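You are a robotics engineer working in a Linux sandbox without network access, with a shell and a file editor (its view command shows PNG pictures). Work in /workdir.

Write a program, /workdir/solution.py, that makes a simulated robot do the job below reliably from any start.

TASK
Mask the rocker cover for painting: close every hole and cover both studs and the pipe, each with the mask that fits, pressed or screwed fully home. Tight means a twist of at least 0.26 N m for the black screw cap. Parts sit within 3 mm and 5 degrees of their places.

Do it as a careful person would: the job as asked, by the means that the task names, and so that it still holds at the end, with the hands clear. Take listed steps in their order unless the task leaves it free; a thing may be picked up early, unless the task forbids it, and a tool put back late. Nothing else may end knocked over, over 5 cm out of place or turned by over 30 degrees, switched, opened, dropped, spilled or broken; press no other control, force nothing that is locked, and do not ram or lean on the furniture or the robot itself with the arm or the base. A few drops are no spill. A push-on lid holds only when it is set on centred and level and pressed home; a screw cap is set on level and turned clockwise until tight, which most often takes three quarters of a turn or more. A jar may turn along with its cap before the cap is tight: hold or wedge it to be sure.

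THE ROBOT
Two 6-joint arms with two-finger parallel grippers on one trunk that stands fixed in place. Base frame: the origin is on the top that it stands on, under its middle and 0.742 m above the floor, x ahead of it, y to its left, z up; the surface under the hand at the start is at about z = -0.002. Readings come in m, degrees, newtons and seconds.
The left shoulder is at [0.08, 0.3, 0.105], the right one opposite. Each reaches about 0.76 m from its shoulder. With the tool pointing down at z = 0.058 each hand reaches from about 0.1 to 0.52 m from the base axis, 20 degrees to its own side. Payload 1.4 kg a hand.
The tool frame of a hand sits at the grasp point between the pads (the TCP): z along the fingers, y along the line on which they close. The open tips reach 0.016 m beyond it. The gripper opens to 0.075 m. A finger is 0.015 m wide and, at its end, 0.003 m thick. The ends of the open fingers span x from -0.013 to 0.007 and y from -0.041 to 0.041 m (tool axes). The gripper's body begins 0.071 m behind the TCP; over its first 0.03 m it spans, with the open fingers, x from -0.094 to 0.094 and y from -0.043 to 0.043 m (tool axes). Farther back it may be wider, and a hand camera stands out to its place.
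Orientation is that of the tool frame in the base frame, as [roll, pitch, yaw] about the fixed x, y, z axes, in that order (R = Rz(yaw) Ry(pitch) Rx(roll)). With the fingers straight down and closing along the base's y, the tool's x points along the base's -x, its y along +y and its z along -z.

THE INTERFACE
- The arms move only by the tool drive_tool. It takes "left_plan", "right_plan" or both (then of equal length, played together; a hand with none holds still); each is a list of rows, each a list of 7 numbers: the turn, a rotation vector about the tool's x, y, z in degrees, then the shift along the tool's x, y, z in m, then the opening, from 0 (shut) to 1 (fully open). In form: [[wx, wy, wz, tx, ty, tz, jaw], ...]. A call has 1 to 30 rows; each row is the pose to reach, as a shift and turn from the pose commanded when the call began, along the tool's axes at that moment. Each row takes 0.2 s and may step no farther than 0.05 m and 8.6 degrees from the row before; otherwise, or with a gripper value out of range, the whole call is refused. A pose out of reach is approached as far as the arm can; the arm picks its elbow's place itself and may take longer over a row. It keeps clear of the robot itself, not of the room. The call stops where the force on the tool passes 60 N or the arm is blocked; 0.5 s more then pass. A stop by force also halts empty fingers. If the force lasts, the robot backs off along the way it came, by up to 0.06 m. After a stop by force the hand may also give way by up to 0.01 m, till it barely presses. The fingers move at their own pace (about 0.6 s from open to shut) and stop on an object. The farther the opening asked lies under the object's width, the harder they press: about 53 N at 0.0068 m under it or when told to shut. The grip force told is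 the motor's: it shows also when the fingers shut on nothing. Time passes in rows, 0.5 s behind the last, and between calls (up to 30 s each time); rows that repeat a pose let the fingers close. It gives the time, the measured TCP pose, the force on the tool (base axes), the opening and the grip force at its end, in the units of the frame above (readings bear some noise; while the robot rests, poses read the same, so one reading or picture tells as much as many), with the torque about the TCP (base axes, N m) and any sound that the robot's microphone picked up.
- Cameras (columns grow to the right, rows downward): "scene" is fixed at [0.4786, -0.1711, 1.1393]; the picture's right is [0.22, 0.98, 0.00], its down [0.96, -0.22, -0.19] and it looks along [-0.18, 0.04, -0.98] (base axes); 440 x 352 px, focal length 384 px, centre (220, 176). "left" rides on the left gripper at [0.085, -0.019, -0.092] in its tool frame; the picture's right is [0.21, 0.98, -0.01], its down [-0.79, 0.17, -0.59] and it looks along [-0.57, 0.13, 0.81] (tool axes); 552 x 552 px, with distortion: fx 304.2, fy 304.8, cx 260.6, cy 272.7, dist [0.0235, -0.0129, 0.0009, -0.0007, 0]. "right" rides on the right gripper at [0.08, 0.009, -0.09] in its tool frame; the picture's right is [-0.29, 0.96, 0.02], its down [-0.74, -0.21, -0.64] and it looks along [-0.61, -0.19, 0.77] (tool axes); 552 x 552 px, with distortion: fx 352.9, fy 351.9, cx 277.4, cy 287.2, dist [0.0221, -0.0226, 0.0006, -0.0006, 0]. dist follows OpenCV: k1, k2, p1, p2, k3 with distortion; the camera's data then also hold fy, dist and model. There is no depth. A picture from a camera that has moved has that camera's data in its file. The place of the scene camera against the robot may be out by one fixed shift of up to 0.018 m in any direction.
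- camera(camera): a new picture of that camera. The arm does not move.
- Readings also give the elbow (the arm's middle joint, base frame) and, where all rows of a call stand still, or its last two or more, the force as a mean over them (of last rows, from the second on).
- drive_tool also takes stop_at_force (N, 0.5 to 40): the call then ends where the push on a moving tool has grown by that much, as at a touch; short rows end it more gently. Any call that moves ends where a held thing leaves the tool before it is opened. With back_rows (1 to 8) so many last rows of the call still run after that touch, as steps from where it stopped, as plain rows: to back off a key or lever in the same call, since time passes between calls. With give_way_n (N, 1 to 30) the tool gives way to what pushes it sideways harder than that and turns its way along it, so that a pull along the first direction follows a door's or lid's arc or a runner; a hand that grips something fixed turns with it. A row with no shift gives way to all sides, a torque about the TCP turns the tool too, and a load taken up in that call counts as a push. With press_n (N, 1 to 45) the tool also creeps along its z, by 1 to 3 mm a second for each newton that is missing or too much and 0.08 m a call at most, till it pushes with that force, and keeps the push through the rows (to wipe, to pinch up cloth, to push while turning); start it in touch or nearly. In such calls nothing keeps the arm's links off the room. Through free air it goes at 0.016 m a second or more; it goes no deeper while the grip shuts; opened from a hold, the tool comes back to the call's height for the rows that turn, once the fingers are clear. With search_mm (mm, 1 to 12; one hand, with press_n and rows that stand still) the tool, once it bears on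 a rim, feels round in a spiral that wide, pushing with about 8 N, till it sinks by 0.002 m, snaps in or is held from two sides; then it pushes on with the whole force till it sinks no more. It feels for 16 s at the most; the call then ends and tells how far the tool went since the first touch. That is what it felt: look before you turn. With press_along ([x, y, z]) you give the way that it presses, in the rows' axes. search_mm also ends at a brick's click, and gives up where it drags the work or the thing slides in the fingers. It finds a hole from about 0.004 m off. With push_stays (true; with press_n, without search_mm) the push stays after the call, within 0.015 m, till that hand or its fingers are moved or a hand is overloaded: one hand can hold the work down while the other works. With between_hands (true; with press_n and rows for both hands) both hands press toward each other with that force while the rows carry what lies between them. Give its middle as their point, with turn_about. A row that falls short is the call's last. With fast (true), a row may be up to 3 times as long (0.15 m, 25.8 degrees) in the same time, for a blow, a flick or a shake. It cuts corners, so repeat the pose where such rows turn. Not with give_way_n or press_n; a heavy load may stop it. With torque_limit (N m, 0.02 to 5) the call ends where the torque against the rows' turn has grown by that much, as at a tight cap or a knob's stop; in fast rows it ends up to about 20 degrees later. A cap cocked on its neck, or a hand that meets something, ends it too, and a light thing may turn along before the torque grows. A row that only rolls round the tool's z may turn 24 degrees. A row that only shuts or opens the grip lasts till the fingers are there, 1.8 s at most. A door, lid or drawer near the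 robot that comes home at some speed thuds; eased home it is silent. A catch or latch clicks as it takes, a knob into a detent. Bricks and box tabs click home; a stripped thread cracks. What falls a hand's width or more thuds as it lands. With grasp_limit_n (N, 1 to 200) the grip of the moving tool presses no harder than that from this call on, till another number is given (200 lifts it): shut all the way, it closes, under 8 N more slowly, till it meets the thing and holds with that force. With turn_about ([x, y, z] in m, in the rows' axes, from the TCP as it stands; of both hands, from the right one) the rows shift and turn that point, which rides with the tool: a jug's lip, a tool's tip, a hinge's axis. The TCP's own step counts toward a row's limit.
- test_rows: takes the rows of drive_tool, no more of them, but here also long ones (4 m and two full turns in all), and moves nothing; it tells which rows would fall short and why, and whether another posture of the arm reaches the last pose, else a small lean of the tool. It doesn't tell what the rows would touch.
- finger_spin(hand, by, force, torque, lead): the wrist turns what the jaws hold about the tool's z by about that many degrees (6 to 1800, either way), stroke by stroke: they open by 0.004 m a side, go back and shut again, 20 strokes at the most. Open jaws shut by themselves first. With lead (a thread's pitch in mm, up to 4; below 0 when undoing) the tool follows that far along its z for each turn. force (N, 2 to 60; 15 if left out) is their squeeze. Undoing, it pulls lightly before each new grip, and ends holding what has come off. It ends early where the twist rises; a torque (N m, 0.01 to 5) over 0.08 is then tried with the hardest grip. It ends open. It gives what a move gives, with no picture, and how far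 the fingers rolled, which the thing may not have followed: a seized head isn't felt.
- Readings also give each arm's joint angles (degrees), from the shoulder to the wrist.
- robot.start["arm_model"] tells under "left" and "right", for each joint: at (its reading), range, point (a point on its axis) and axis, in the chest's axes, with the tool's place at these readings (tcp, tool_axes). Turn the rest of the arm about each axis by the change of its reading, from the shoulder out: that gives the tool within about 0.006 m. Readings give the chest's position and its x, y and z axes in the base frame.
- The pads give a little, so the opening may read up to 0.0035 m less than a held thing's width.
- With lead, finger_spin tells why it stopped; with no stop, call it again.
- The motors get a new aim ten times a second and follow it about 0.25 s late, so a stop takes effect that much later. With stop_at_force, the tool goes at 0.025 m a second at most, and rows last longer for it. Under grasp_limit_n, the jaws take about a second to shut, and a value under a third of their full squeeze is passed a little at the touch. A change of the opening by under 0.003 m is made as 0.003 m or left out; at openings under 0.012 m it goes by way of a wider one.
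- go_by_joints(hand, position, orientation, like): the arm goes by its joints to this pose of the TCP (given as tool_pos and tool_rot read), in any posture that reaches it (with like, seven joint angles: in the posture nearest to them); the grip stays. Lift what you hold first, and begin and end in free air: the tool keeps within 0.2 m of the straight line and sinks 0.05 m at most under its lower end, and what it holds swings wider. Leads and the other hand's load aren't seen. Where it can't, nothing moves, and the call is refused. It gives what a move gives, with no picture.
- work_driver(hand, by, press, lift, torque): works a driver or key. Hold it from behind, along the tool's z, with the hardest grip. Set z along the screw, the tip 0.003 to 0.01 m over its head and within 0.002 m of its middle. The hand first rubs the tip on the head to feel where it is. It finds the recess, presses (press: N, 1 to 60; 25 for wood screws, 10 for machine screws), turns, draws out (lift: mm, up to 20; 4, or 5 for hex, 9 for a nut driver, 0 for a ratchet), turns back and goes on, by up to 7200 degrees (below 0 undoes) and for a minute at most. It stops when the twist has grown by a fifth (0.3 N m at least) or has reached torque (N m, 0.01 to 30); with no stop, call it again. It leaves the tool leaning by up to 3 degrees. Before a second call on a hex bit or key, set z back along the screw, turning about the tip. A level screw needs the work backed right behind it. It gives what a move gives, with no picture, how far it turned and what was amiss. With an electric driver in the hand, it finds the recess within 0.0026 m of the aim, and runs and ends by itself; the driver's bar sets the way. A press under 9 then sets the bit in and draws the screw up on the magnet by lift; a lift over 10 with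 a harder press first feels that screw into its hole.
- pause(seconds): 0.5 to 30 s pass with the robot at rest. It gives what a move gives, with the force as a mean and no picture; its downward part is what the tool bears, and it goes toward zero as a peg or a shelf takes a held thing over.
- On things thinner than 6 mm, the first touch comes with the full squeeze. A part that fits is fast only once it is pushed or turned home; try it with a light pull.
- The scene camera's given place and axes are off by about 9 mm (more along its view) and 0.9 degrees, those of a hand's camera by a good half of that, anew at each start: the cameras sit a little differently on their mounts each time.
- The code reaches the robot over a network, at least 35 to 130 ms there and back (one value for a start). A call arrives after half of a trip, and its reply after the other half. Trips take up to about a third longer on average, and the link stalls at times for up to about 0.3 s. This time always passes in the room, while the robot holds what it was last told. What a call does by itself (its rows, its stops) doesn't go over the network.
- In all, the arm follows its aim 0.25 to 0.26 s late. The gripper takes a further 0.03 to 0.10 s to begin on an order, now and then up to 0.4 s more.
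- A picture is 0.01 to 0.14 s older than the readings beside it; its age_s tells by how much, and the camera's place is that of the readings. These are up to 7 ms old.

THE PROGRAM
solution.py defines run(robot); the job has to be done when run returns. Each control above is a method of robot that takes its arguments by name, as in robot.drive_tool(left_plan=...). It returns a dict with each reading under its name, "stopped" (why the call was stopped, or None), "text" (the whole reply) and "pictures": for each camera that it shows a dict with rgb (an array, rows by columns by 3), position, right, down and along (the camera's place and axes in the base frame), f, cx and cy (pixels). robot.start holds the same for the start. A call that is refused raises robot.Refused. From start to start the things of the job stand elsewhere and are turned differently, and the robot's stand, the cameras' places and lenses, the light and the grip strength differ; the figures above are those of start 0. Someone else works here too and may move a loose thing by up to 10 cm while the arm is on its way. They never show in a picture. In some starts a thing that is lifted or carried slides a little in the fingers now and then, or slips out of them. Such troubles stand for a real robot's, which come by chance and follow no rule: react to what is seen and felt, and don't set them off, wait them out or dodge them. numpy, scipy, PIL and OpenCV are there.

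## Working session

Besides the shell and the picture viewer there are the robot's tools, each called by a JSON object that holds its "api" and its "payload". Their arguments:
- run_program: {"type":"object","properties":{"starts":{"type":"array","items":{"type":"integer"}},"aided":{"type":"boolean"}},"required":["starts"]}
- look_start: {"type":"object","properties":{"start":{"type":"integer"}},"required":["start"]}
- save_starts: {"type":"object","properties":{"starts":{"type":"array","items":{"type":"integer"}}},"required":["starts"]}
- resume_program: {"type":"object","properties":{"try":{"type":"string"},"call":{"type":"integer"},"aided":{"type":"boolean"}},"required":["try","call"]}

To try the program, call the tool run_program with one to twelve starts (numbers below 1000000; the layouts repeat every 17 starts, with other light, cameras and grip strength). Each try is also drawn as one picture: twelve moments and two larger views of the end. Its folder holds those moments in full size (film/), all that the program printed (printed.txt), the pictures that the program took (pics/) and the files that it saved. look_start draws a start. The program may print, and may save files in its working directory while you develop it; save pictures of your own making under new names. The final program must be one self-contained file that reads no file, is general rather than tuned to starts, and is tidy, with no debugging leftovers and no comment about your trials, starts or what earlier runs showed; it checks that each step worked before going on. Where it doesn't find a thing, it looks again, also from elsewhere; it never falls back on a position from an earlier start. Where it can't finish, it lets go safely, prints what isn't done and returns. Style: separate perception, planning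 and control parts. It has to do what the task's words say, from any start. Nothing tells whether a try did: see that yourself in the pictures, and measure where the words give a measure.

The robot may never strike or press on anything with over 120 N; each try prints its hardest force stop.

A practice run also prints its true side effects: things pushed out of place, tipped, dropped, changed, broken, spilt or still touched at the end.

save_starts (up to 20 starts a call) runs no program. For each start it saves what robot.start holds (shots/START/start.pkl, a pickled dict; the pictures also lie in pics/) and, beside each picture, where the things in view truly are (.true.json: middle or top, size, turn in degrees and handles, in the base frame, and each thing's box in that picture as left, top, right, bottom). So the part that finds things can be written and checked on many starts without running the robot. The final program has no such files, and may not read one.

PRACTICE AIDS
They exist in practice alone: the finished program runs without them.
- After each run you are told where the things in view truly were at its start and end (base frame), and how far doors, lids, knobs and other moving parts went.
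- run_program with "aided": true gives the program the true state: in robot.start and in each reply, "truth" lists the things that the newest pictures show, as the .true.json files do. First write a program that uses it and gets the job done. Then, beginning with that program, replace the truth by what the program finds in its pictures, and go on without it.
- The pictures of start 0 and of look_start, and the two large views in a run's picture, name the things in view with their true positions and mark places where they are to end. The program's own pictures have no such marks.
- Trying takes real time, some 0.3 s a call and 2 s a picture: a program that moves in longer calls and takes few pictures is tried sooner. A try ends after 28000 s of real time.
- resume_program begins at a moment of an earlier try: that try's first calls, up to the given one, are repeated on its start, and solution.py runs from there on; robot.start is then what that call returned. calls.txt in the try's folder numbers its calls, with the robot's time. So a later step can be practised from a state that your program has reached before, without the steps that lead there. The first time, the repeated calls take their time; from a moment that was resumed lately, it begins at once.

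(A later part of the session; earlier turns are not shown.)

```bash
def posture_cost(q):
    """Low for postures with room in all joints and the tool near upright; infinite if out of reach."""
    room = joint_room(q)
    cost = 0.8 * np.exp(-np.maximum(room, 0) / (6 * DEG)) + 2 * (1 + np.cos(q[..., 1:4].sum(-1)) * np.cos(q[..., 4])) + 0.04 * q[..., 5] ** 2
    return np.where(room > JOINT_MARGIN, cost, np.inf)


def crowding_cost(gaps, least):
    return np.where(gaps > least, 2.5 * np.exp(-np.maximum(gaps, least) / (3 * MM)), np.inf)


def approach_cost(space, tools, starts, openings, least=0.5 * MM, limit=400):
    """Cost of moving straight from the starts to these tool poses; infinite where it can't be done."""
    q = space.model.joints(np.array([tools, starts]))
    cost = posture_cost(q).mean(0)
    cost[np.argsort(cost)[limit:]] = np.inf
    openings = np.broadcast_to(openings, cost.shape)
    for opening in np.unique(openings):
        gaps = np.full(len(cost), 1.0)
        for share in (0.0, 0.3, 1.0):
            live = np.isfinite(cost) & (openings == opening) & (gaps > least)
            gaps[live] = np.minimum(gaps[live], space.clearance((q[0] + share * (q[1] - q[0]))[live], opening))
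        cost += crowding_cost(gaps, least)
    return cost


def pick_grasps(space, kind, pose):
    """The grasps by which this arm can take a resting mask."""
    grasps = all_grasps(kind)
    grasps = grasps[(pose @ grasps.pose)[:, 2, 2] < -0.6]
    tools = pose @ grasps.pose
    return grasps.priced(approach_cost(space, tools, tools @ shift(z=-APPROACH), grasps.opening))


def press_aim(q, point, force):
    """Commanded angles at which the soft joints stay in posture q while a point of the tool presses down."""
    return q - force * jacobian(q, point)[2] / JOINT_STIFFNESS


def seating(space, seat, held, opening):
    """Cost and home pose of the best way to seat a mask that sits at `held` in the tool frame."""
    homes = seat.home @ turn("z", YAWS[:1] if seat.kind.is_keyed else YAWS)
    tools = homes @ inverse(held)
    cost = approach_cost(space, tools, shift(z=seat.kind.depth + HOVER) @ tools, opening, limit=12)
    for best in np.argsort(cost)[:np.isfinite(cost).sum()]:
        if joint_room(press_aim(space.model.joints(tools[best]), held[:3, 3], 0.8 * PRESS_FORCE)) > 0:
            return cost[best], homes[best]
    return np.inf, None


def seating_costs(space, seat, grasps):
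    """Cost of seating a mask with each of these grasps."""
    costs = {}
    keys = list(zip(grasps.from_top, grasps.pitch, grasps.spin * (not seat.kind.is_round)))
    for index, key in enumerate(keys):
        if key[0] and key not in costs:
            costs[key] = seating(space, seat, inverse(grasps.pose[index]), grasps.opening[index])[0]
    return np.array([costs.get(key, np.inf) for key in keys])


def handover(giver, taker, held, width, grasps, random):
    """Pose in the air at which one arm can pass a mask to the other, and the grasp to take it by."""
    givers_hand = moved_balls(inverse(held), hand_balls(width + FINGER_GAP, giver.model.mount()[:3, 3]))
    takers_hand = hand_balls(grasps.opening.min(), taker.model.mount()[:3, 3])
    grasps = grasps.priced(2 * crowding_cost(ball_gaps(moved_balls(grasps.pose, takers_hand), givers_hand) - 2 * MM, 0.0))[:80]
    count = 1500
    places = random.uniform([0.2, -0.12, 0.1], [0.4, 0.12, 0.17], (count, 3))
    outward = np.arctan2(*(places - giver.model.base()[:3, 3]).T[1::-1])
    swing, lean, roll = random.uniform([-50, 10, -115], [50, 80, 115], (count, 3)).T * DEG
    tools = shift(*places.T) @ turn("z", outward) @ turn("y", np.pi - lean) @ turn("x", swing) @ turn("z", roll)
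    giving = approach_cost(giver, tools, tools @ shift(z=-APPROACH), width + 2 * FINGER_GAP, 20 * MM, count) + 8 * places[:, 2]
    poses, giving = (tools @ held)[np.isfinite(giving)], giving[np.isfinite(giving)]
    tools = poses[:, None] @ grasps.pose
    cost = giving[:, None] + grasps.cost + np.maximum(*(posture_cost(taker.model.joints(tools @ shift(z=-back))) for back in (0, APPROACH)))
    for i, j in zip(*np.unravel_index(np.argsort(cost, axis=None)[:min(60, np.isfinite(cost).sum())], cost.shape)):
        q = taker.model.joints(tools[i, j] @ shift(z=-APPROACH))
        beside = replace(taker, other=giver.balls(giver.model.joints(poses[i] @ inverse(held)), width))
        if beside.clearance(q[None], grasps.opening[j]) > 10 * MM:
            return poses[i], grasps[j]
    raise Setback("no way to hand it over")


E
python3 - <<'E'
s=open('/workdir/src/10_models.py').read()
s=s.replace("    is_round: bool = True\n","    is_round: bool = True\n    is_keyed: bool = False\n    is_screwed: bool = False\n")
s=s.replace("return Kind(self.name, self.colour, plug, head, holds, self.depth * scale, self.is_round)","return replace(self, plug=plug, head=head, holds=holds, depth=self.depth * scale)")
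s=s.replace("13 * MM, is_round=False)","13 * MM, is_round=False, is_keyed=True)").replace("10 * MM, is_round=False)","10 * MM, is_round=False, is_screwed=True)")
open('/workdir/src/10_models.py','w').write(s)
s=open('/workdir/src/00_geometry.py').read()
s=s.replace("import dataclass, field","import dataclass, field, replace")
open('/workdir/src/00_geometry.py','w').write(s)
s=open('/workdir/src/40_control.py').read()
s=s.replace('''        self.correction = np.eye(4)
''','''        self.correction = np.eye(4)
        self.load = self.held = None
''',1)
s=s.replace('''    def set_jaw(''','''    def reach(self, tool, tolerance=np.inf, pace=0.5):
        """Move to a near pose, and again while the tool is farther from it than the tolerance."""
        for _ in range(3):
            self.travel([self.joints(tool)], pace)
            if norm((self.tool - tool)[:3, 3]) < tolerance:
                break

    def trim(self, point, target, axis, tolerance):
        """Bring a point of the tool onto a line by the two light wrist joints; returns the miss."""
        across = np.linalg.svd(axis[None])[2][1:]
        for attempt in range(6):
            miss = across @ (target - apply(self.tool, point[None])[0])
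            if norm(miss) < tolerance or attempt == 5:
                return norm(miss)
            change = np.zeros(6)
            change[3:5] = np.linalg.lstsq(across @ jacobian(self.q, point)[:3, 3:5], miss, rcond=0.1)[0]
            slack = np.sign(change) * np.maximum(0.3 * DEG - np.sign(change) * (self.aim - self.q), 0)
            self.command([self.aim + (0.9 * change + slack) * (np.abs(change) > 2.5 * tolerance)], rest=1)

    def set_jaw(''')
open('/workdir/src/40_control.py','w').write(s)
E
cat > src/50_task.py <<'E'
# ======================================================================================
# The job
# ======================================================================================

class Cell:
    """Both arms and the cameras: moves clear of what is known, and looks that add to it."""

    def __init__(self, robot):
        self.robot, self.random = robot, np.random.default_rng(0)
        readings = dict(robot.start)
        self.arms = [Arm(robot, readings, hand) for hand in HANDS]
        self.calibration = self.bench = self.scene_pose = None
        self.rough_blocks = [block(shift(0.33), 0.14, 0.48, 0.08), block(shift(0.3), 0.45, 0.85, 0.05)]
        self.greys = {}

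    def other(self, arm):
        return self.arms[arm is self.arms[0]]

    # Moving

    def space(self, arm, without=(), alone=False):
        blocks = self.bench.blocks(without) if self.bench else self.rough_blocks + stand_blocks(ARM_ROOTS.values())
        load = np.zeros((0, 4)) if arm.load is None or alone else moved_balls(arm.held, arm.load.balls)
        other = self.other(arm)
        return Space(arm.model, blocks, [] if alone else self.space(other, alone=True).balls(other.q, other.opening), load)

    def go(self, arm, q):
        """Travel to a posture; the other arm makes way if it must."""
        opening, other = max(arm.jaw, arm.opening), self.other(arm)
        arm.correction = np.eye(4)
        space = self.space(arm)
        if other.load is None and ball_gaps(space.balls(np.linspace(arm.q, q, 12)[3:], opening), space.other).min() < 25 * MM:
            self.park(other)
        arm.travel(self.space(arm).route(arm.q, q, opening, self.random))

    def park(self, arm, outward=20):
        q = np.array([-outward * INWARD[arm.hand], -20, 88, 70, 0, 0]) * DEG
        if np.abs(q - arm.q).max() > 5 * DEG:
            arm.correction = np.eye(4)
            arm.travel(self.space(arm).route(arm.q, q, max(arm.jaw, arm.opening), self.random))

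    def go_viewing(self, arm, point, distances=(0.16, 0.26), elevations=(38, 65), without=(), suits=None):
        """Travel to the nearest posture that shows a point."""
        other = self.other(arm)
        space = self.space(arm, without, alone=other.load is None)
        for stretch in (0.0, 0.1, 0.3):
            q = viewpoints(space, point, max(arm.jaw, arm.opening), self.random, np.add(distances, [0, stretch]),
                           np.minimum(np.add(elevations, [0, 100 * stretch]), 88))
            eyes = (arm.model.tool(q) @ arm.model.mount())[:, :3, 3]
            cost = np.abs(q - arm.q) @ [1, 1, 1, 0.5, 0.5, 0.5] + 10 * norm(eyes - point)
            cost += np.where(self.space(arm, alone=True).clearance(q, arm.jaw) > 15 * MM, 0, np.inf)
            if suits and len(q):
                cost += suits(eyes)
            if np.isfinite(cost).any():
                return self.go(arm, q[cost.argmin()])
        raise Setback("no place to look from")

    # Looking

    def hide_arm(self, view, arm, border):
        solids = [apply(arm.tool, solid) for solid in gripper_solids(arm.opening)]
        if norm(view.eye - (arm.tool @ arm.model.mount())[:3, 3]) > 0.03:
            ball = lathe((550, -850), (1000, 0), (550, 850), count=8)
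            solids += [centre[:3] + ball * centre[3] for centre in self.space(arm, alone=True).balls(arm.q, arm.opening)[-15:]]
        view.hide([solid for solid in solids if (apply(inverse(view.pose), solid)[:, 2] > 0.01).all()], border)

    def sight_cover(self, view, rims):
        """Lines of sight to the cover's holes in a view whose pose is only roughly known."""
        for pose, pairing in match_pattern(view, rims, COVER_HOLES * self.calibration.scale, 12 * MM, 0.25):
            misfit = to_twist(inverse(self.calibration.cover) @ pose)
            if np.sum(pairing >= 0) >= 3 and norm(misfit[:2]) < 0.1 and abs(misfit[5]) < 15 * DEG:
                sights = sight_holes(view, rims, self.calibration.holes, pairing, pose_spread(20, 4 if view.eye[2] < 0.6 else 0.9))
                return sights if np.isfinite(sights[:, 0]).sum() >= 4 else None
        return None

    def take_in(self, camera, view, rims):
        grey = self.bench.cover_grey(view)
        if grey is not None:
            self.greys.setdefault(camera, []).append(grey[:2])
            view.grey[2] = grey[2]
        view.grey[:2] = np.median(self.greys.get(camera, [view.grey[:2]]), 0)
        if all(arm.load is None for arm in self.arms):
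            self.bench.note_boards(view, rims)
            self.bench.note_masks(view)
        return view

    def look(self, arm):
        """A picture from a hand. The cover's open holes in it tell where the hand truly is."""
        view, calibration = View(arm.picture()), self.calibration
        view.pose = arm.tool @ arm.model.mount()
        for each in self.arms:
            self.hide_arm(view, each, 3)
        rims, holes = find_rims(view), calibration.holes
        if len(rims):
            centres, suits = rims_on_levels(view, rims, holes)
            misses = np.where(suits, norm(centres - holes[:, :3]), np.inf)
            sights = sight_holes(view, rims, holes, np.where(misses.min(0) < 7 * MM, misses.argmin(0), -1), pose_spread(1.2, 0.25))
            if np.isfinite(sights).any():
                calibration.add_view(arm.hand, arm.q, arm.aim - arm.q, view, sights)
                calibration.fit_arm(arm.hand)
                arm.correction = inverse(arm.model.tool(arm.q, arm.aim - arm.q)) @ view.pose @ inverse(arm.model.mount())
                view.slack = 0.3 * MM
        return self.take_in(arm.hand, view, rims)

    def look_over_scene(self):
        view = View(self.robot.camera(camera="scene")["pictures"]["scene"])
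        if self.scene_pose is None and self.sight_cover(view, find_rims(view)) is not None:
            self.scene_pose = view.pose
        if self.scene_pose is not None:
            view.pose = self.scene_pose
        for arm in self.arms:
            self.hide_arm(view, arm, 3)
        return self.take_in("scene", view, find_rims(view))

    # Getting to know the place

    def find_cover(self):
        def views():
            for outward in (80, 20, 130):
                for arm in self.arms:
                    self.park(arm, outward)
                yield View(self.robot.camera(camera="scene")["pictures"]["scene"])
            for side, arm in itertools.product((0.1, 0.25, 0.0, 0.18, 0.35), self.arms):
                self.go_viewing(arm, np.array([0.33, -side * INWARD[arm.hand], 0.1]), (0.27, 0.35), (50, 85))
                yield View(arm.picture())

        for view in views():
            for pose, pairing in match_pattern(view, find_rims(view), COVER_HOLES, 9 * MM, 0.2)[:1]:
                if np.sum(pairing >= 0) >= 5 and pairing[4:8].max() >= 0:
                    return pose
        raise Setback("the rocker cover is not to be seen")

    def calibrate(self):
        """Look at the cover from many postures to learn the arms' errors and the size of the things."""
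        cover = self.find_cover()
        self.rough_blocks[0] = block(cover, 0.21, 0.1, 0.08)
        calibration = self.calibration = Calibration({arm.hand: arm.model for arm in self.arms}, cover, 1.0)
        taken = []
        for arm in self.arms:
            arm.jaw, views = FULL_OPENING, []
            middle = cover[:3, 3] + [0, -0.02 * INWARD[arm.hand], 0.09]
            for count in (11, 5, 5, 5):
                if len(calibration.records[arm.hand]) < 9:
                    postures = viewpoints(self.space(arm), middle, arm.jaw, self.random, (0.17, 0.3), (35, 85), 35 * MM)
                    for q in varied_tour(postures, arm.q, count):
                        self.go(arm, q)
                        views.append(View(arm.picture()))
                        sights = self.sight_cover(views[-1], find_rims(views[-1]))
                        if sights is not None:
                            calibration.add_view(arm.hand, arm.q, arm.aim - arm.q, views[-1], sights)
                            taken.append((arm, arm.q, views[-1]))
            tips = (FINGER_APEX + [0, arm.opening / 2, 0]) * [[1, -1, 1], [1, 1, 1]]
            lines = apply(inverse(arm.model.mount()), np.stack([tips, tips - 0.02 * UP], 1))
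            pixels = find_fingertips(views, views[0].to_pixels(lines))
            if pixels is not None:
                calibration.fingertips[arm.hand] = tips, views[0].to_local(pixels)[:, :2]
            self.park(arm, 80)
        calibration.fit_all()
        self.bench = Bench(cover, calibration.scale, [arm.model.base() for arm in self.arms])
        self.look_over_scene()
        for arm, q, view in taken:
            view.pose = arm.model.tool(q) @ arm.model.mount()
            view.hide([apply(arm.model.tool(q), solid) for solid in gripper_solids(arm.opening)], 6)
            self.hide_arm(view, self.other(arm), 3)
            self.take_in(arm.hand, view, find_rims(view))


E
python3 - <<'E'
s=open('/workdir/src/10_models.py').read()
s=s.replace('''    @property
    def area(''','''    @property
    def balls(self):
        return np.array([(*self.middle, self.radius)])

    @property
    def area(''')
open('/workdir/src/10_models.py','w').write(s)
E
cat > src/55_job.py <<'E'
class Job:
    def __init__(self, cell):
        self.cell, self.bench = cell, cell.bench

    # Finding out how a mask lies

    def examine(self, arm, mask, anew=True):
        """Fit the mask's pose to a new picture and to the last ones of it."""
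        view = self.cell.look(arm)
        kinds = [kind for kind in self.bench.kinds if kind.colour == mask.kind.colour] if anew else [mask.kind]
        patch = Patch(view, max(kinds, key=lambda kind: kind.radius), mask.point, 10 * MM + mask.doubt)
        if len(patch.pixels) * patch.pixel_size ** 2 < 0.25 * min(kind.area for kind in kinds):
            self.forget(mask)
            raise Setback("it is not where it was")
        for earlier in mask.patches:
            earlier.slack = 1.5 * MM
        patch.slack = 0.2 * MM
        mask.patches = mask.patches[-1:] + [patch]
        turns = None if anew else [shift(*-mask.pose[:3, 3]) @ mask.pose]
        fits = [(*fit_resting(kind, mask.patches, mask.floor, turns), kind) for kind in kinds]
        pose, overlap, mask.kind = max(fits, key=lambda fit: fit[1])
        mask.set_pose(pose)
        if mask not in self.bench.masks:
            self.bench.masks.append(mask)
        trace("examine", self, mask.kind, pose, overlap, mask.patches)  # DEV
        return overlap

    def forget(self, mask):
        self.bench.masks = [each for each in self.bench.masks if each is not mask]

    def measure_held(self, arm, witness=None):
        """Find anew how the mask sits in the fingers."""
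        views = [self.cell.look(each) for each in (arm, witness) if each]
        expected = arm.tool @ arm.held
        patches = [Patch(view, arm.load, apply(expected, arm.load.middle[None])[0], 4 * MM) for view in views]
        patches[-1].slack, patches[0].slack = max(view.slack for view in views), 0.05 * MM
        prior = near_to(expected, arm.tool @ shift(*PAD_MIDDLE), np.r_[np.array([1.5, 0.7, 1.5]) * MM, np.array([2, 6, 3]) * DEG])
        pose, overlap = fit_pose(arm.load.solids, patches, expected, prior)
        trace("held", self, arm.load, pose, overlap, patches, prior(pose) * [1.5, 0.7, 1.5, 2, 6, 3])  # DEV
        arm.held = inverse(arm.tool) @ pose

    # Planning a mask's way

    def open_seats(self, kind):
        return [seat for seat in self.bench.seats if seat.kind is kind and not seat.is_taken]

    def seat_bias(self, arm, seat):
        """Each arm leaves to the other the seats that lie on the other's side."""
        return 8 * INWARD[arm.hand] * (seat.point[1] - self.bench.cover[1, 3]) + seat.failures

    def finishing_costs(self, arm, kind, grasps, without=()):
        costs = [seating_costs(self.cell.space(arm, (seat, *without), alone=True), seat, grasps) + self.seat_bias(arm, seat)
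                 for seat in self.open_seats(kind)]
        return np.min(costs, 0)

    def taking_grasps(self, arm, kind, without=()):
        grasps = all_grasps(kind)
        grasps = grasps[grasps.from_top & (grasps.pitch < 45 * DEG)]
        return grasps.priced(self.finishing_costs(arm, kind, grasps, without))

    def plan_pick(self, mask, pose):
        """Cost, arm and grasp of the best way to take a mask at this pose."""
        options = []
        for arm in self.cell.arms:
            grasps = pick_grasps(self.cell.space(arm, (mask,), alone=True), mask.kind, pose)
            if len(grasps.cost):
                further = np.minimum(self.finishing_costs(arm, mask.kind, grasps, (mask,)), 20.0)
                if not grasps.from_top.all():
                    further[~grasps.from_top] = 3 + np.min(self.taking_grasps(self.cell.other(arm), mask.kind, (mask,)).cost, initial=17.0)
                grasp = grasps.priced(further)[0]
                options.append((grasp.cost, arm, grasp))
        return min(options, key=lambda option: option[0], default=(np.inf, None, None))

    # Handling

    def close_on(self, arm, kind, pose, grasp):
        """From in front of a mask, move the fingers round it and grip."""
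        tool = pose @ grasp.pose
        pad = apply(tool, PAD_MIDDLE[None])[0]
        arm.reach(tool @ shift(z=-15 * MM))
        arm.trim(PAD_MIDDLE, pad, tool[:3, 2], 1.5 * MM)
        arm.reach(tool, 1.8 * MM)
        arm.trim(PAD_MIDDLE, pad, tool[:3, 2], 0.8 * MM)
        held = inverse(arm.tool) @ pose
        off = apply(inverse(arm.tool), pad[None])[0] - PAD_MIDDLE
        arm.set_jaw(0.0)
        trace("grip", off / MM, grasp.width / MM, arm.opening / MM, arm.reading("gripper_force"))  # DEV
        if not -5 * MM < arm.opening - grasp.width < 2 * MM:
            arm.set_jaw(grasp.opening)
            arm.reach(tool @ shift(z=-APPROACH))
            raise Setback("the fingers did not close on it as planned")
        arm.load, arm.held = kind, shift(y=-off[1]) @ held

    def rise(self, arm, height):
        """Lift the tool, upright if it can and else leaning back."""
        tool = arm.tool
        for lean in (0, 4, 8, 14):
            axis = np.cross(unit(tool[:3, 3] - arm.model.base()[:3, 3]), UP)
            goal = shift(z=height) @ turned_about(tool, tool[:3, 3], axis * lean * DEG)
            if joint_room(arm.joints(goal)) > 0:
                break
        arm.reach(goal)

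    def pick(self, mask):
        cell = self.cell
        arm = min(cell.arms, key=lambda arm: abs(norm((mask.point - arm.model.base()[:3, 3])[:2]) - 0.25))
        arm.jaw, mask.patches = FULL_OPENING, []
        cell.go_viewing(arm, mask.point, without=(mask,))
        self.examine(arm, mask)
        for _ in range(4):
            planned = mask.pose
            cost, arm, grasp = self.plan_pick(mask, planned)
            if arm is None:
                raise Setback("no way to grip it")
            trace("plan", arm.hand, cost, grasp.from_top, grasp.pitch / DEG, arm.model.joints(planned @ grasp.pose) / DEG)  # DEV
            arm.jaw = max(grasp.opening, 55 * MM)
            cell.go(arm, arm.model.joints(planned @ grasp.pose @ shift(z=-APPROACH)))
            overlap = self.examine(arm, mask)
            pose = nearest_alike(mask.kind, mask.pose, planned)
            change = to_twist(inverse(planned @ grasp.pose) @ pose @ grasp.pose)
            if overlap > 0.7 and norm(change[:3]) < 8 * MM and norm(change[3:]) < 6 * DEG and joint_room(arm.joints(pose @ grasp.pose @ shift(z=-15 * MM))) > 1 * DEG:
                arm.jaw = grasp.opening
                self.close_on(arm, mask.kind, pose, grasp)
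                self.forget(mask)
                self.rise(arm, 45 * MM)
                self.measure_held(arm)
                return arm, grasp
        raise Setback("its pose stays unclear")

    def hand_over(self, giver):
        cell, kind = self.cell, giver.load
        taker = cell.other(giver)
        pose, grasp = handover(cell.space(giver, alone=True), cell.space(taker, alone=True), giver.held, giver.opening,
                               self.taking_grasps(taker, kind), cell.random)
        cell.go(giver, giver.model.joints(pose @ inverse(giver.held)))
        taker.jaw = 50 * MM
        cell.go(taker, taker.model.joints(pose @ grasp.pose @ shift(z=-APPROACH)))
        trace("handover", pose[:3, 3], giver.q / DEG, taker.q / DEG, grasp.pitch / DEG)  # DEV
        self.measure_held(giver, taker)
        expected = giver.tool @ giver.held
        patch = Patch(cell.look(taker), kind, apply(expected, kind.middle[None])[0], 5 * MM)
        patch.slack = 0.05 * MM
        seen, overlap = fit_pose(kind.solids, [patch], expected, near_to(expected, expected, pose_spread(1.5, 0.5)))
        trace("offered", self, kind, seen, overlap, [patch], (seen - expected)[:3, 3] / MM)  # DEV
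        taker.jaw = grasp.opening
        self.close_on(taker, kind, nearest_alike(kind, seen, pose), grasp)
        giver.load = None
        giver.set_jaw(giver.opening + 2 * FINGER_GAP)
        giver.reach(giver.tool @ shift(z=-APPROACH))
        taker.reach(taker.tool @ shift(z=-20 * MM))
        self.measure_held(taker)
        return taker

    def bring_over_seat(self, arm):
        cell = self.cell
        options = [(*seating(cell.space(arm, (seat,), alone=True), seat, arm.held, arm.opening + 2 * FINGER_GAP), seat)
                   for seat in self.open_seats(arm.load)]
        _, home, seat = min(options, key=lambda option: option[0] + self.seat_bias(arm, option[2]))
        if home is None:
            raise Setback("no seat is in reach")
        cell.go(arm, arm.model.joints(shift(z=seat.kind.depth + HOVER) @ home @ inverse(arm.held)))
        return seat, home

    def call_witness(self, arm, point):
        """Have the other hand's camera look at a point under this hand, from the side."""
        witness = self.cell.other(arm)
        balls = self.cell.space(arm, alone=True).balls(arm.q, arm.opening)
        own = unit((arm.tool @ arm.model.mount())[:3, 3] - point)

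        def suits(eyes):
            ways = unit(eyes - point)
            lines = point + ways[:, None] * np.arange(0.03, 0.25, 0.01)[:, None]
            gaps = ball_gaps(np.concatenate([lines, np.zeros(lines.shape[:2] + (1,))], 2), balls)
            return np.where(gaps > 8 * MM, 3 * (ways @ own) ** 2, np.inf)

        witness.jaw = FULL_OPENING
        self.cell.go_viewing(witness, point, (0.17, 0.3), (20, 40), self.bench.seats, suits)
        return witness


def nearest_alike(kind, pose, reference):
    """The pose that looks the same as this one and is turned least against the reference."""
    spins = [0] if kind.is_keyed else np.arange(0, 360, 1 if kind.is_round else 180)
    poses = pose @ turn("z", np.array(spins) * DEG)
    return poses[(poses[:, :3, :3] * reference[:3, :3]).sum((1, 2)).argmax()]


E
cat > src/05_dev.py <<'E'
def trace(*items): TRACE[0](*items)  # DEV
TRACE = [print]  # DEV
E
cat > dev/build.sh <<'E'
#!/bin/sh
# build.sh            -> dev/core.py (for experiments)
# build.sh final      -> also solution.py, without the DEV lines
cd /workdir; cat src/*.py > dev/core.py
if [ "$1" = final ]; then grep -v '# DEV$' dev/core.py > solution.py; fi
E
cat >> dev/lab.py <<'E'
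from mont import montage
import traceback,copy,os
class Tracer:
    "writes trace.txt, fits.pkl and sheets of the fits"
    def __init__(s,R): s.R=R; s.f=open('trace.txt','w'); s.ims=[]; s.fits=[]; s.t0=time.time(); TRACE[0]=s
    def now(s): return next(r['t'] for _,_,r in s.R.log[::-1] if 't' in r)
    def __call__(s,tag,*a):
        if a and isinstance(a[0],Job):
            job,kind,pose,ov,patches=a[:5]; n=len(s.fits); solids=kind.head if tag=='seated' else kind.solids
            s.fits.append((tag,kind,pose,ov,[(p.view,p.slack) for p in patches],[(m.tool,m.held,m.opening,m.load is not None) for m in job.cell.arms]))
            for p in patches:
                try: s.ims.append(overlay(p.view,solids,pose,175,f'{n} {tag} {ov:.2f}',zoom=.6))
                except Exception: pass
            a=(f'#{n}',kind.name.split()[0],(pose@shift(*kind.middle))[:3,3]/MM,'tilt',np.arccos(np.clip(pose[2,2],-1,1))/DEG,'ov',ov)+a[5:]
        print(f'[{len(s.R.log)-1} t{s.now():.0f} r{time.time()-s.t0:.0f}]',tag,*[np.round(x,1) if isinstance(x,np.ndarray) and x.ndim else round(float(x),2) if isinstance(x,(float,np.floating,np.ndarray)) else x for x in a],file=s.f,flush=True)
    def close(s):
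        pickle.dump(s.fits,open('fits.pkl','wb'))
        for i in range(0,len(s.ims),48): montage(s.ims[i:i+48],8,f'fits{i//48}.png')
        pickle.dump([(n,k,{a:b for a,b in r.items() if a!='pictures'}) for n,k,r in s.R.log],open('log.pkl','wb'))
def heard(text): return [l for l in text.split('\n') if not l.startswith(('t:','left_','right_','chest'))]
def true_thing(R,name,near):
    T=[t for t in R.truth if t['name']==name]
    return min(T,key=lambda t:norm(np.subtract(t['centre'],near))) if T else {}
E
cat > solution.py <<'E'
import sys; sys.path.insert(0,'/workdir/dev')
from lab import *
def insert(J,R,arm):
    seat,home=J.bring_over_seat(arm); k=arm.load; w=J.call_witness(arm,seat.point+[0,0,.015]); J.measure_held(arm); J.measure_held(arm,w); home=nearest_alike(k,home,arm.tool@arm.held)
    trace('seat',seat.point/MM,arm.q/DEG)
    def st(tag,said=''):
        P=arm.tool@arm.held; trace(tag,'tip',(P[:3,3]-seat.point)/MM,'tilt',P[:2,2]/DEG,'F',arm.reading('contact_force'),heard(said))
    def tr():
        t=true_thing(R,k.name,seat.point); trace('  true',t.get('centre'),t.get('tilt'),t.get('yaw'))
    at=lambda z:shift(z=k.depth+z)@home@inverse(arm.held)
    arm.reach(at(.005)); arm.trim(arm.held[:3,3],seat.point,UP,.4*MM); st('hover'); J.measure_held(arm,w); st('seen'); tr(); arm.trim(arm.held[:3,3],seat.point,UP,.4*MM); st('trim')
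    arm.reach(at(-.004)); st('in4'); arm.reach(at(-k.depth)); st('in'); J.measure_held(arm,w); st('seen'); tr()
    if k.is_screwed:
        for n in range(3):
            r=R.finger_spin(hand=arm.hand,by=360,force=25,torque=0.4,lead=2.0); arm.readings.update(r); st('spin',r['text']); J.cell.look(w); tr()
        arm.regain_aim()
    else:
      for F in (5,10,15,20,27,34,42):
        said=arm.command([press_aim(arm.joints(at(-k.depth)),arm.held[:3,3],F)],.4); st(f'F{F}',said); w.picture(); tr()
      arm.command([arm.joints(at(-k.depth))]); st('rest')
    seat.is_taken=True; arm.load=None; arm.set_jaw(arm.opening+.016); J.rise(arm,.035); V=[J.cell.look(a) for a in (arm,w)]; tr()
    P=[Patch(v,k,seat.head,.005) for v in V]; pose,ov=fit_pose(k.head,P,home,near_to(home,home,pose_spread(3,5))); trace('seated',J,k,pose,ov,P,(pose-home)[:3,3]/MM)
def run(robot):
    R=Log(robot); T=Tracer(R)
    try:
        C=Cell(R); C.calibrate(); J=Job(C); B=C.bench; trace('scale',B.scale*100,[(p[:2,3].round(3),round(d,2)) for p,d in B.boards],C.greys['scene'])
        for m in B.masks: trace('mask',m.kind.name,m.point/MM,m.doubt/MM,m.oddness)
        for kind in [B.kinds[i] for i in (4,0,1,2,5,3)]:
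            try:
                m=min([m for m in B.masks if m.kind is kind],key=lambda m:m.oddness+5*abs(m.point[0]-.33)); arm,g=J.pick(m)
                if not g.from_top: arm=J.hand_over(arm)
                insert(J,R,arm)
            except Exception as e:
                trace('FAIL',traceback.format_exc()[-700:])
                for a in C.arms:
                    if a.load: a.load=None; a.set_jaw(.05)
                if not isinstance(e,Setback): break
    finally: T.close()
E
sh dev/build.sh; python3 -c "import solution"; python3 - <<'E'
import sys; sys.path.insert(0,'/workdir/dev')
from old import *
for s in range(17): print(s,' '.join(f"{t['name'].split()[0][:3]}({t['centre'][0]*100:.0f},{t['centre'][1]*100:.0f}{'' if t['tilt'] in (0,99) else ';'+str(t['tilt'])})"+(str(t['yaw']) if 'cover' in t['name'] else '') for t in sorted(truth(s),key=lambda t:t['name'][::-1]) if 'board' not in t['name']))
E
```

```text
0 blu(58,-38) blu(20,-46) blu(37,30) blu(46,24) yel(44,-51;2) yel(50,-14) yel(50,-28) yel(25,6;113) ora(24,30;30) gre(37,-44) gre(28,22) red(34,21) bla(41,-63) roc(35,-16)100.0
1 blu(49,-9) blu(45,14) blu(53,-26) blu(42,-64) yel(40,11) yel(14,-27) yel(36,24) yel(62,-39) ora(51,-64;30) gre(38,-52) red(32,-55) bla(12,8) roc(32,-17)-75.0
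2 blu(22,-50) blu(61,-46) blu(13,18) blu(58,12) yel(50,-20) yel(20,21) yel(50,-33) yel(23,4) ora(36,43;19) gre(36,34) gre(34,-32) red(41,-33) bla(21,-29) roc(35,-5)90.0
3 blu(19,-4) blu(34,-38) blu(22,22) blu(21,44) yel(48,-14) yel(48,56) yel(46,-36) yel(48,51) ora(60,20;30) gre(42,-20) gre(43,47) red(48,43) bla(48,-8) roc(37,11)82.0
4 blu(22,-44) blu(19,-62) blu(19,-7) blu(35,9) yel(21,-27) yel(11,2) yel(52,-43) yel(8,-6) ora(54,10;19) gre(39,-47) gre(32,22) red(34,25) bla(27,-51) roc(35,-16)96.0
5 blu(60,-34) blu(33,-60;17) blu(37,30) blu(51,13) yel(46,-51) yel(54,-21) yel(62,-22) yel(16,26) ora(11,6;19) gre(29,-47) gre(33,21) red(38,23) bla(20,-35) roc(34,-16)96.0
6 blu(10,-14) blu(12,-22) blu(15,18) blu(47,26) yel(37,-43) yel(29,47) yel(21,-35) yel(34,26) ora(52,18;19) gre(32,-28) gre(33,37) red(36,40) bla(45,-41) roc(32,-1)90.0
7 blu(34,-45) blu(14,-58) blu(50,-2) blu(13,-8) yel(48,-35) yel(45,16) yel(45,-61) yel(17,-15) ora(11,10;19) gre(32,18) gre(33,-52) red(39,17) bla(22,-51) roc(32,-21)92.0
8 blu(4,-52) blu(5,-42) blu(22,2) blu(10,-8) yel(40,-41) yel(18,-8) yel(21,-60;41) yel(45,-6) ora(10,5;19) gre(34,-58) gre(36,12) red(40,17) bla(22,-72) roc(30,-25)81.0
9 blu(46,2) blu(60,-8) blu(51,23) blu(9,45) yel(21,-7) yel(41,56) yel(5,-5) yel(37,61) ora(62,40;19) gre(36,48) red(40,48) bla(19,-26)
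10 blu(12,-16) blu(56,-51) blu(8,6) blu(42,16) yel(48,21) yel(35,-62) yel(30,32) yel(47,-18) ora(48,28;30) gre(31,-46) red(37,-44) bla(19,-46) roc(30,-16)97.0
11 blu(50,-56) blu(20,-40) blu(9,-9) blu(39,24) yel(50,-40) yel(9,18) yel(50,-26) yel(14,-16) ora(49,5;19) gre(29,-48) red(36,16) bla(22,-63) roc(33,-20)94.0
12 blu(3,-54) blu(9,-48) blu(52,18) blu(21,17) yel(-3,-54) yel(31,-0) yel(12,-66) yel(14,-14) ora(52,5;19) gre(32,-57) gre(32,15) red(41,14) bla(42,-36) roc(28,-25)82.0
13 blu(56,-16) blu(19,-42) blu(13,17) blu(49,1) yel(34,-61) yel(41,19) yel(41,-63) yel(24,6) ora(14,-10;19) gre(28,14) gre(38,-49) red(35,-52) bla(52,-45) roc(32,-16)99.0
14 blu(5,-13) blu(13,4) blu(54,38) blu(16,50) yel(16,-3) yel(45,15) yel(42,0) yel(48,64) ora(27,64;19) gre(45,57) gre(25,-6) red(51,58) bla(37,-19) roc(32,19)76.0
15 blu(46,-55) blu(10,-61) blu(17,7) blu(51,26) yel(22,-48;41) yel(30,30) yel(16,-53) yel(36,30) ora(46,8;19) gre(37,24) red(42,19) bla(23,-61) roc(32,-15)83.0
16 blu(50,-31) blu(52,-43) blu(17,-17) blu(50,-1) yel(23,-45) yel(47,14) yel(18,-59) yel(26,12) ora(26,29;19) gre(32,-63) gre(35,13) red(27,-63) bla(17,-49) roc(34,-18)85.0
```

```bash
cd /workdir && ls -la . src dev tmp | head -100 && wc -l src/*.py dev/*.py solution.py
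```

```text
.:
total 40
drwxr-xr-x  9 agent agent 4096 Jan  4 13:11 .
drwxr-xr-x 22 root  root  4096 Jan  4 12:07 ..
drwxr-xr-x  3 agent agent 4096 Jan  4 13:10 dev
drwxr-xr-x  2 agent agent 4096 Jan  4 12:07 pics
drwxr-xr-x 15 agent agent 4096 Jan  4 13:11 runs
drwxr-xr-x 82 agent agent 4096 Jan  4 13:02 shots
-rw-r--r--  1 agent agent 2519 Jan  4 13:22 solution.py
drwxr-xr-x  2 agent agent 4096 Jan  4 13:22 src
drwxr-xr-x  3 agent agent 4096 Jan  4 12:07 start0
drwxr-xr-x  2 agent agent 4096 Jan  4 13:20 tmp

dev:
total 128
drwxr-xr-x 3 agent agent  4096 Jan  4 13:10 .
drwxr-xr-x 9 agent agent  4096 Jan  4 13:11 ..
drwxr-xr-x 2 agent agent  4096 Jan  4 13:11 __pycache__
-rwxr-xr-x 1 agent agent   243 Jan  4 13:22 build.sh
-rw-r--r-- 1 agent agent 83089 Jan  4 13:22 core.py
-rw-r--r-- 1 agent agent  2187 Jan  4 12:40 kin.py
-rw-r--r-- 1 agent agent  3101 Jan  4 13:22 lab.py
-rw-r--r-- 1 agent agent   601 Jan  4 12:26 mont.py
-rw-r--r-- 1 agent agent  1870 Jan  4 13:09 old.py
-rw-r--r-- 1 agent agent   852 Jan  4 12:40 plot.py
-rw-r--r-- 1 agent agent  3219 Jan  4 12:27 probe.py
-rw-r--r-- 1 agent agent  3600 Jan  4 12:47 vis.py

src:
total 116
drwxr-xr-x 2 agent agent  4096 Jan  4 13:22 .
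drwxr-xr-x 9 agent agent  4096 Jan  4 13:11 ..
-rw-r--r-- 1 agent agent  7764 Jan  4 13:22 00_geometry.py
-rw-r--r-- 1 agent agent    66 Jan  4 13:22 05_dev.py
-rw-r--r-- 1 agent agent  7073 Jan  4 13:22 10_models.py
-rw-r--r-- 1 agent agent 15474 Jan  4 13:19 20_views.py
-rw-r--r-- 1 agent agent  9411 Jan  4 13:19 25_masks.py
-rw-r--r-- 1 agent agent  8767 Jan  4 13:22 27_bench.py
-rw-r--r-- 1 agent agent  4439 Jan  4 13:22 30_planning.py
-rw-r--r-- 1 agent agent  5784 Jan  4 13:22 35_grasps.py
-rw-r--r-- 1 agent agent  5745 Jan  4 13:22 40_control.py
-rw-r--r-- 1 agent agent  8934 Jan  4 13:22 50_task.py
-rw-r--r-- 1 agent agent  9632 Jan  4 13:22 55_job.py

tmp:
total 434308
drwxr-xr-x 2 agent agent      4096 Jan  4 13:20 .
drwxr-xr-x 9 agent agent      4096 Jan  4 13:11 ..
-rw-r--r-- 1 agent agent 121216528 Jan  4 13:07 005_start0.pkl
-rw-r--r-- 1 agent agent 115094573 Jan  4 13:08 006_start2.pkl
-rw-r--r-- 1 agent agent 117543355 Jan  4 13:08 006_start3.pkl
-rw-r--r-- 1 agent agent       512 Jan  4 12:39 H.npy
-rw-r--r-- 1 agent agent   1495868 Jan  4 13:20 a.png
-rw-r--r-- 1 agent agent      1896 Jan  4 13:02 a.py
-rw-r--r-- 1 agent agent   1016479 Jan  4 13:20 b.png
-rw-r--r-- 1 agent agent   6115696 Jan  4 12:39 ba.pkl
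-rw-r--r-- 1 agent agent      3554 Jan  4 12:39 ba.py
-rw-r--r-- 1 agent agent      3101 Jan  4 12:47 cal.py
-rw-r--r-- 1 agent agent       320 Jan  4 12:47 cal2.py
-rw-r--r-- 1 agent agent       799 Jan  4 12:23 crops.py
-rw-r--r-- 1 agent agent       543 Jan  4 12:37 det.py
-rw-r--r-- 1 agent agent      5033 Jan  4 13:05 dims.py
-rw-r--r-- 1 agent agent   2298502 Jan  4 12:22 m0.png
-rw-r--r-- 1 agent agent   2379521 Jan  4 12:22 m1.png
-rw-r--r-- 1 agent agent       830 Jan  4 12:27 rect.py
-rw-r--r-- 1 agent agent       259 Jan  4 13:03 s1.py
-rw-r--r-- 1 agent agent       795 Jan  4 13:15 s10.py
-rw-r--r-- 1 agent agent      1296 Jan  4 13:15 s11.py
-rw-r--r-- 1 agent agent      1911 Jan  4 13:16 s12.py
-rw-r--r-- 1 agent agent      1644 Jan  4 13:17 s13.py
-rw-r--r-- 1 agent agent      1212 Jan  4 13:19 s14.py
-rw-r--r-- 1 agent agent       854 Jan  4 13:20 s15.py
-rw-r--r-- 1 agent agent       640 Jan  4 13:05 s2.py
-rw-r--r-- 1 agent agent       754 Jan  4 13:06 s3.py
-rw-r--r-- 1 agent agent      1323 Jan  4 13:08 s4.py
-rw-r--r-- 1 agent agent      1519 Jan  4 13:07 s5.py
-rw-r--r-- 1 agent agent       632 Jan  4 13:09 s6.py
-rw-r--r-- 1 agent agent       645 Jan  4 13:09 s7.py
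-rw-r--r-- 1 agent agent       501 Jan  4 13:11 s8.py
-rw-r--r-- 1 agent agent       787 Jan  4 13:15 s9.py
-rw-r--r-- 1 agent agent      1540 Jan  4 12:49 true8.py
-rw-r--r-- 1 agent agent     28584 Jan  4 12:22 truth.txt
-rw-r--r-- 1 agent agent  77406174 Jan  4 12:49 v8.pkl
   198 src/00_geometry.py
     2 src/05_dev.py
   161 src/10_models.py
   328 src/20_views.py
   179 src/25_masks.py
   173 src/27_bench.py
    96 src/30_planning.py
   123 src/35_grasps.py
   126 src/40_control.py
   167 src/50_task.py
   187 src/55_job.py
  1740 dev/core.py
    41 dev/kin.py
    44 dev/lab.py
     9 dev/mont.py
    28 dev/old.py
    13 dev/plot.py
    63 dev/probe.py
    61 dev/vis.py
    38 solution.py
  3777 total
```

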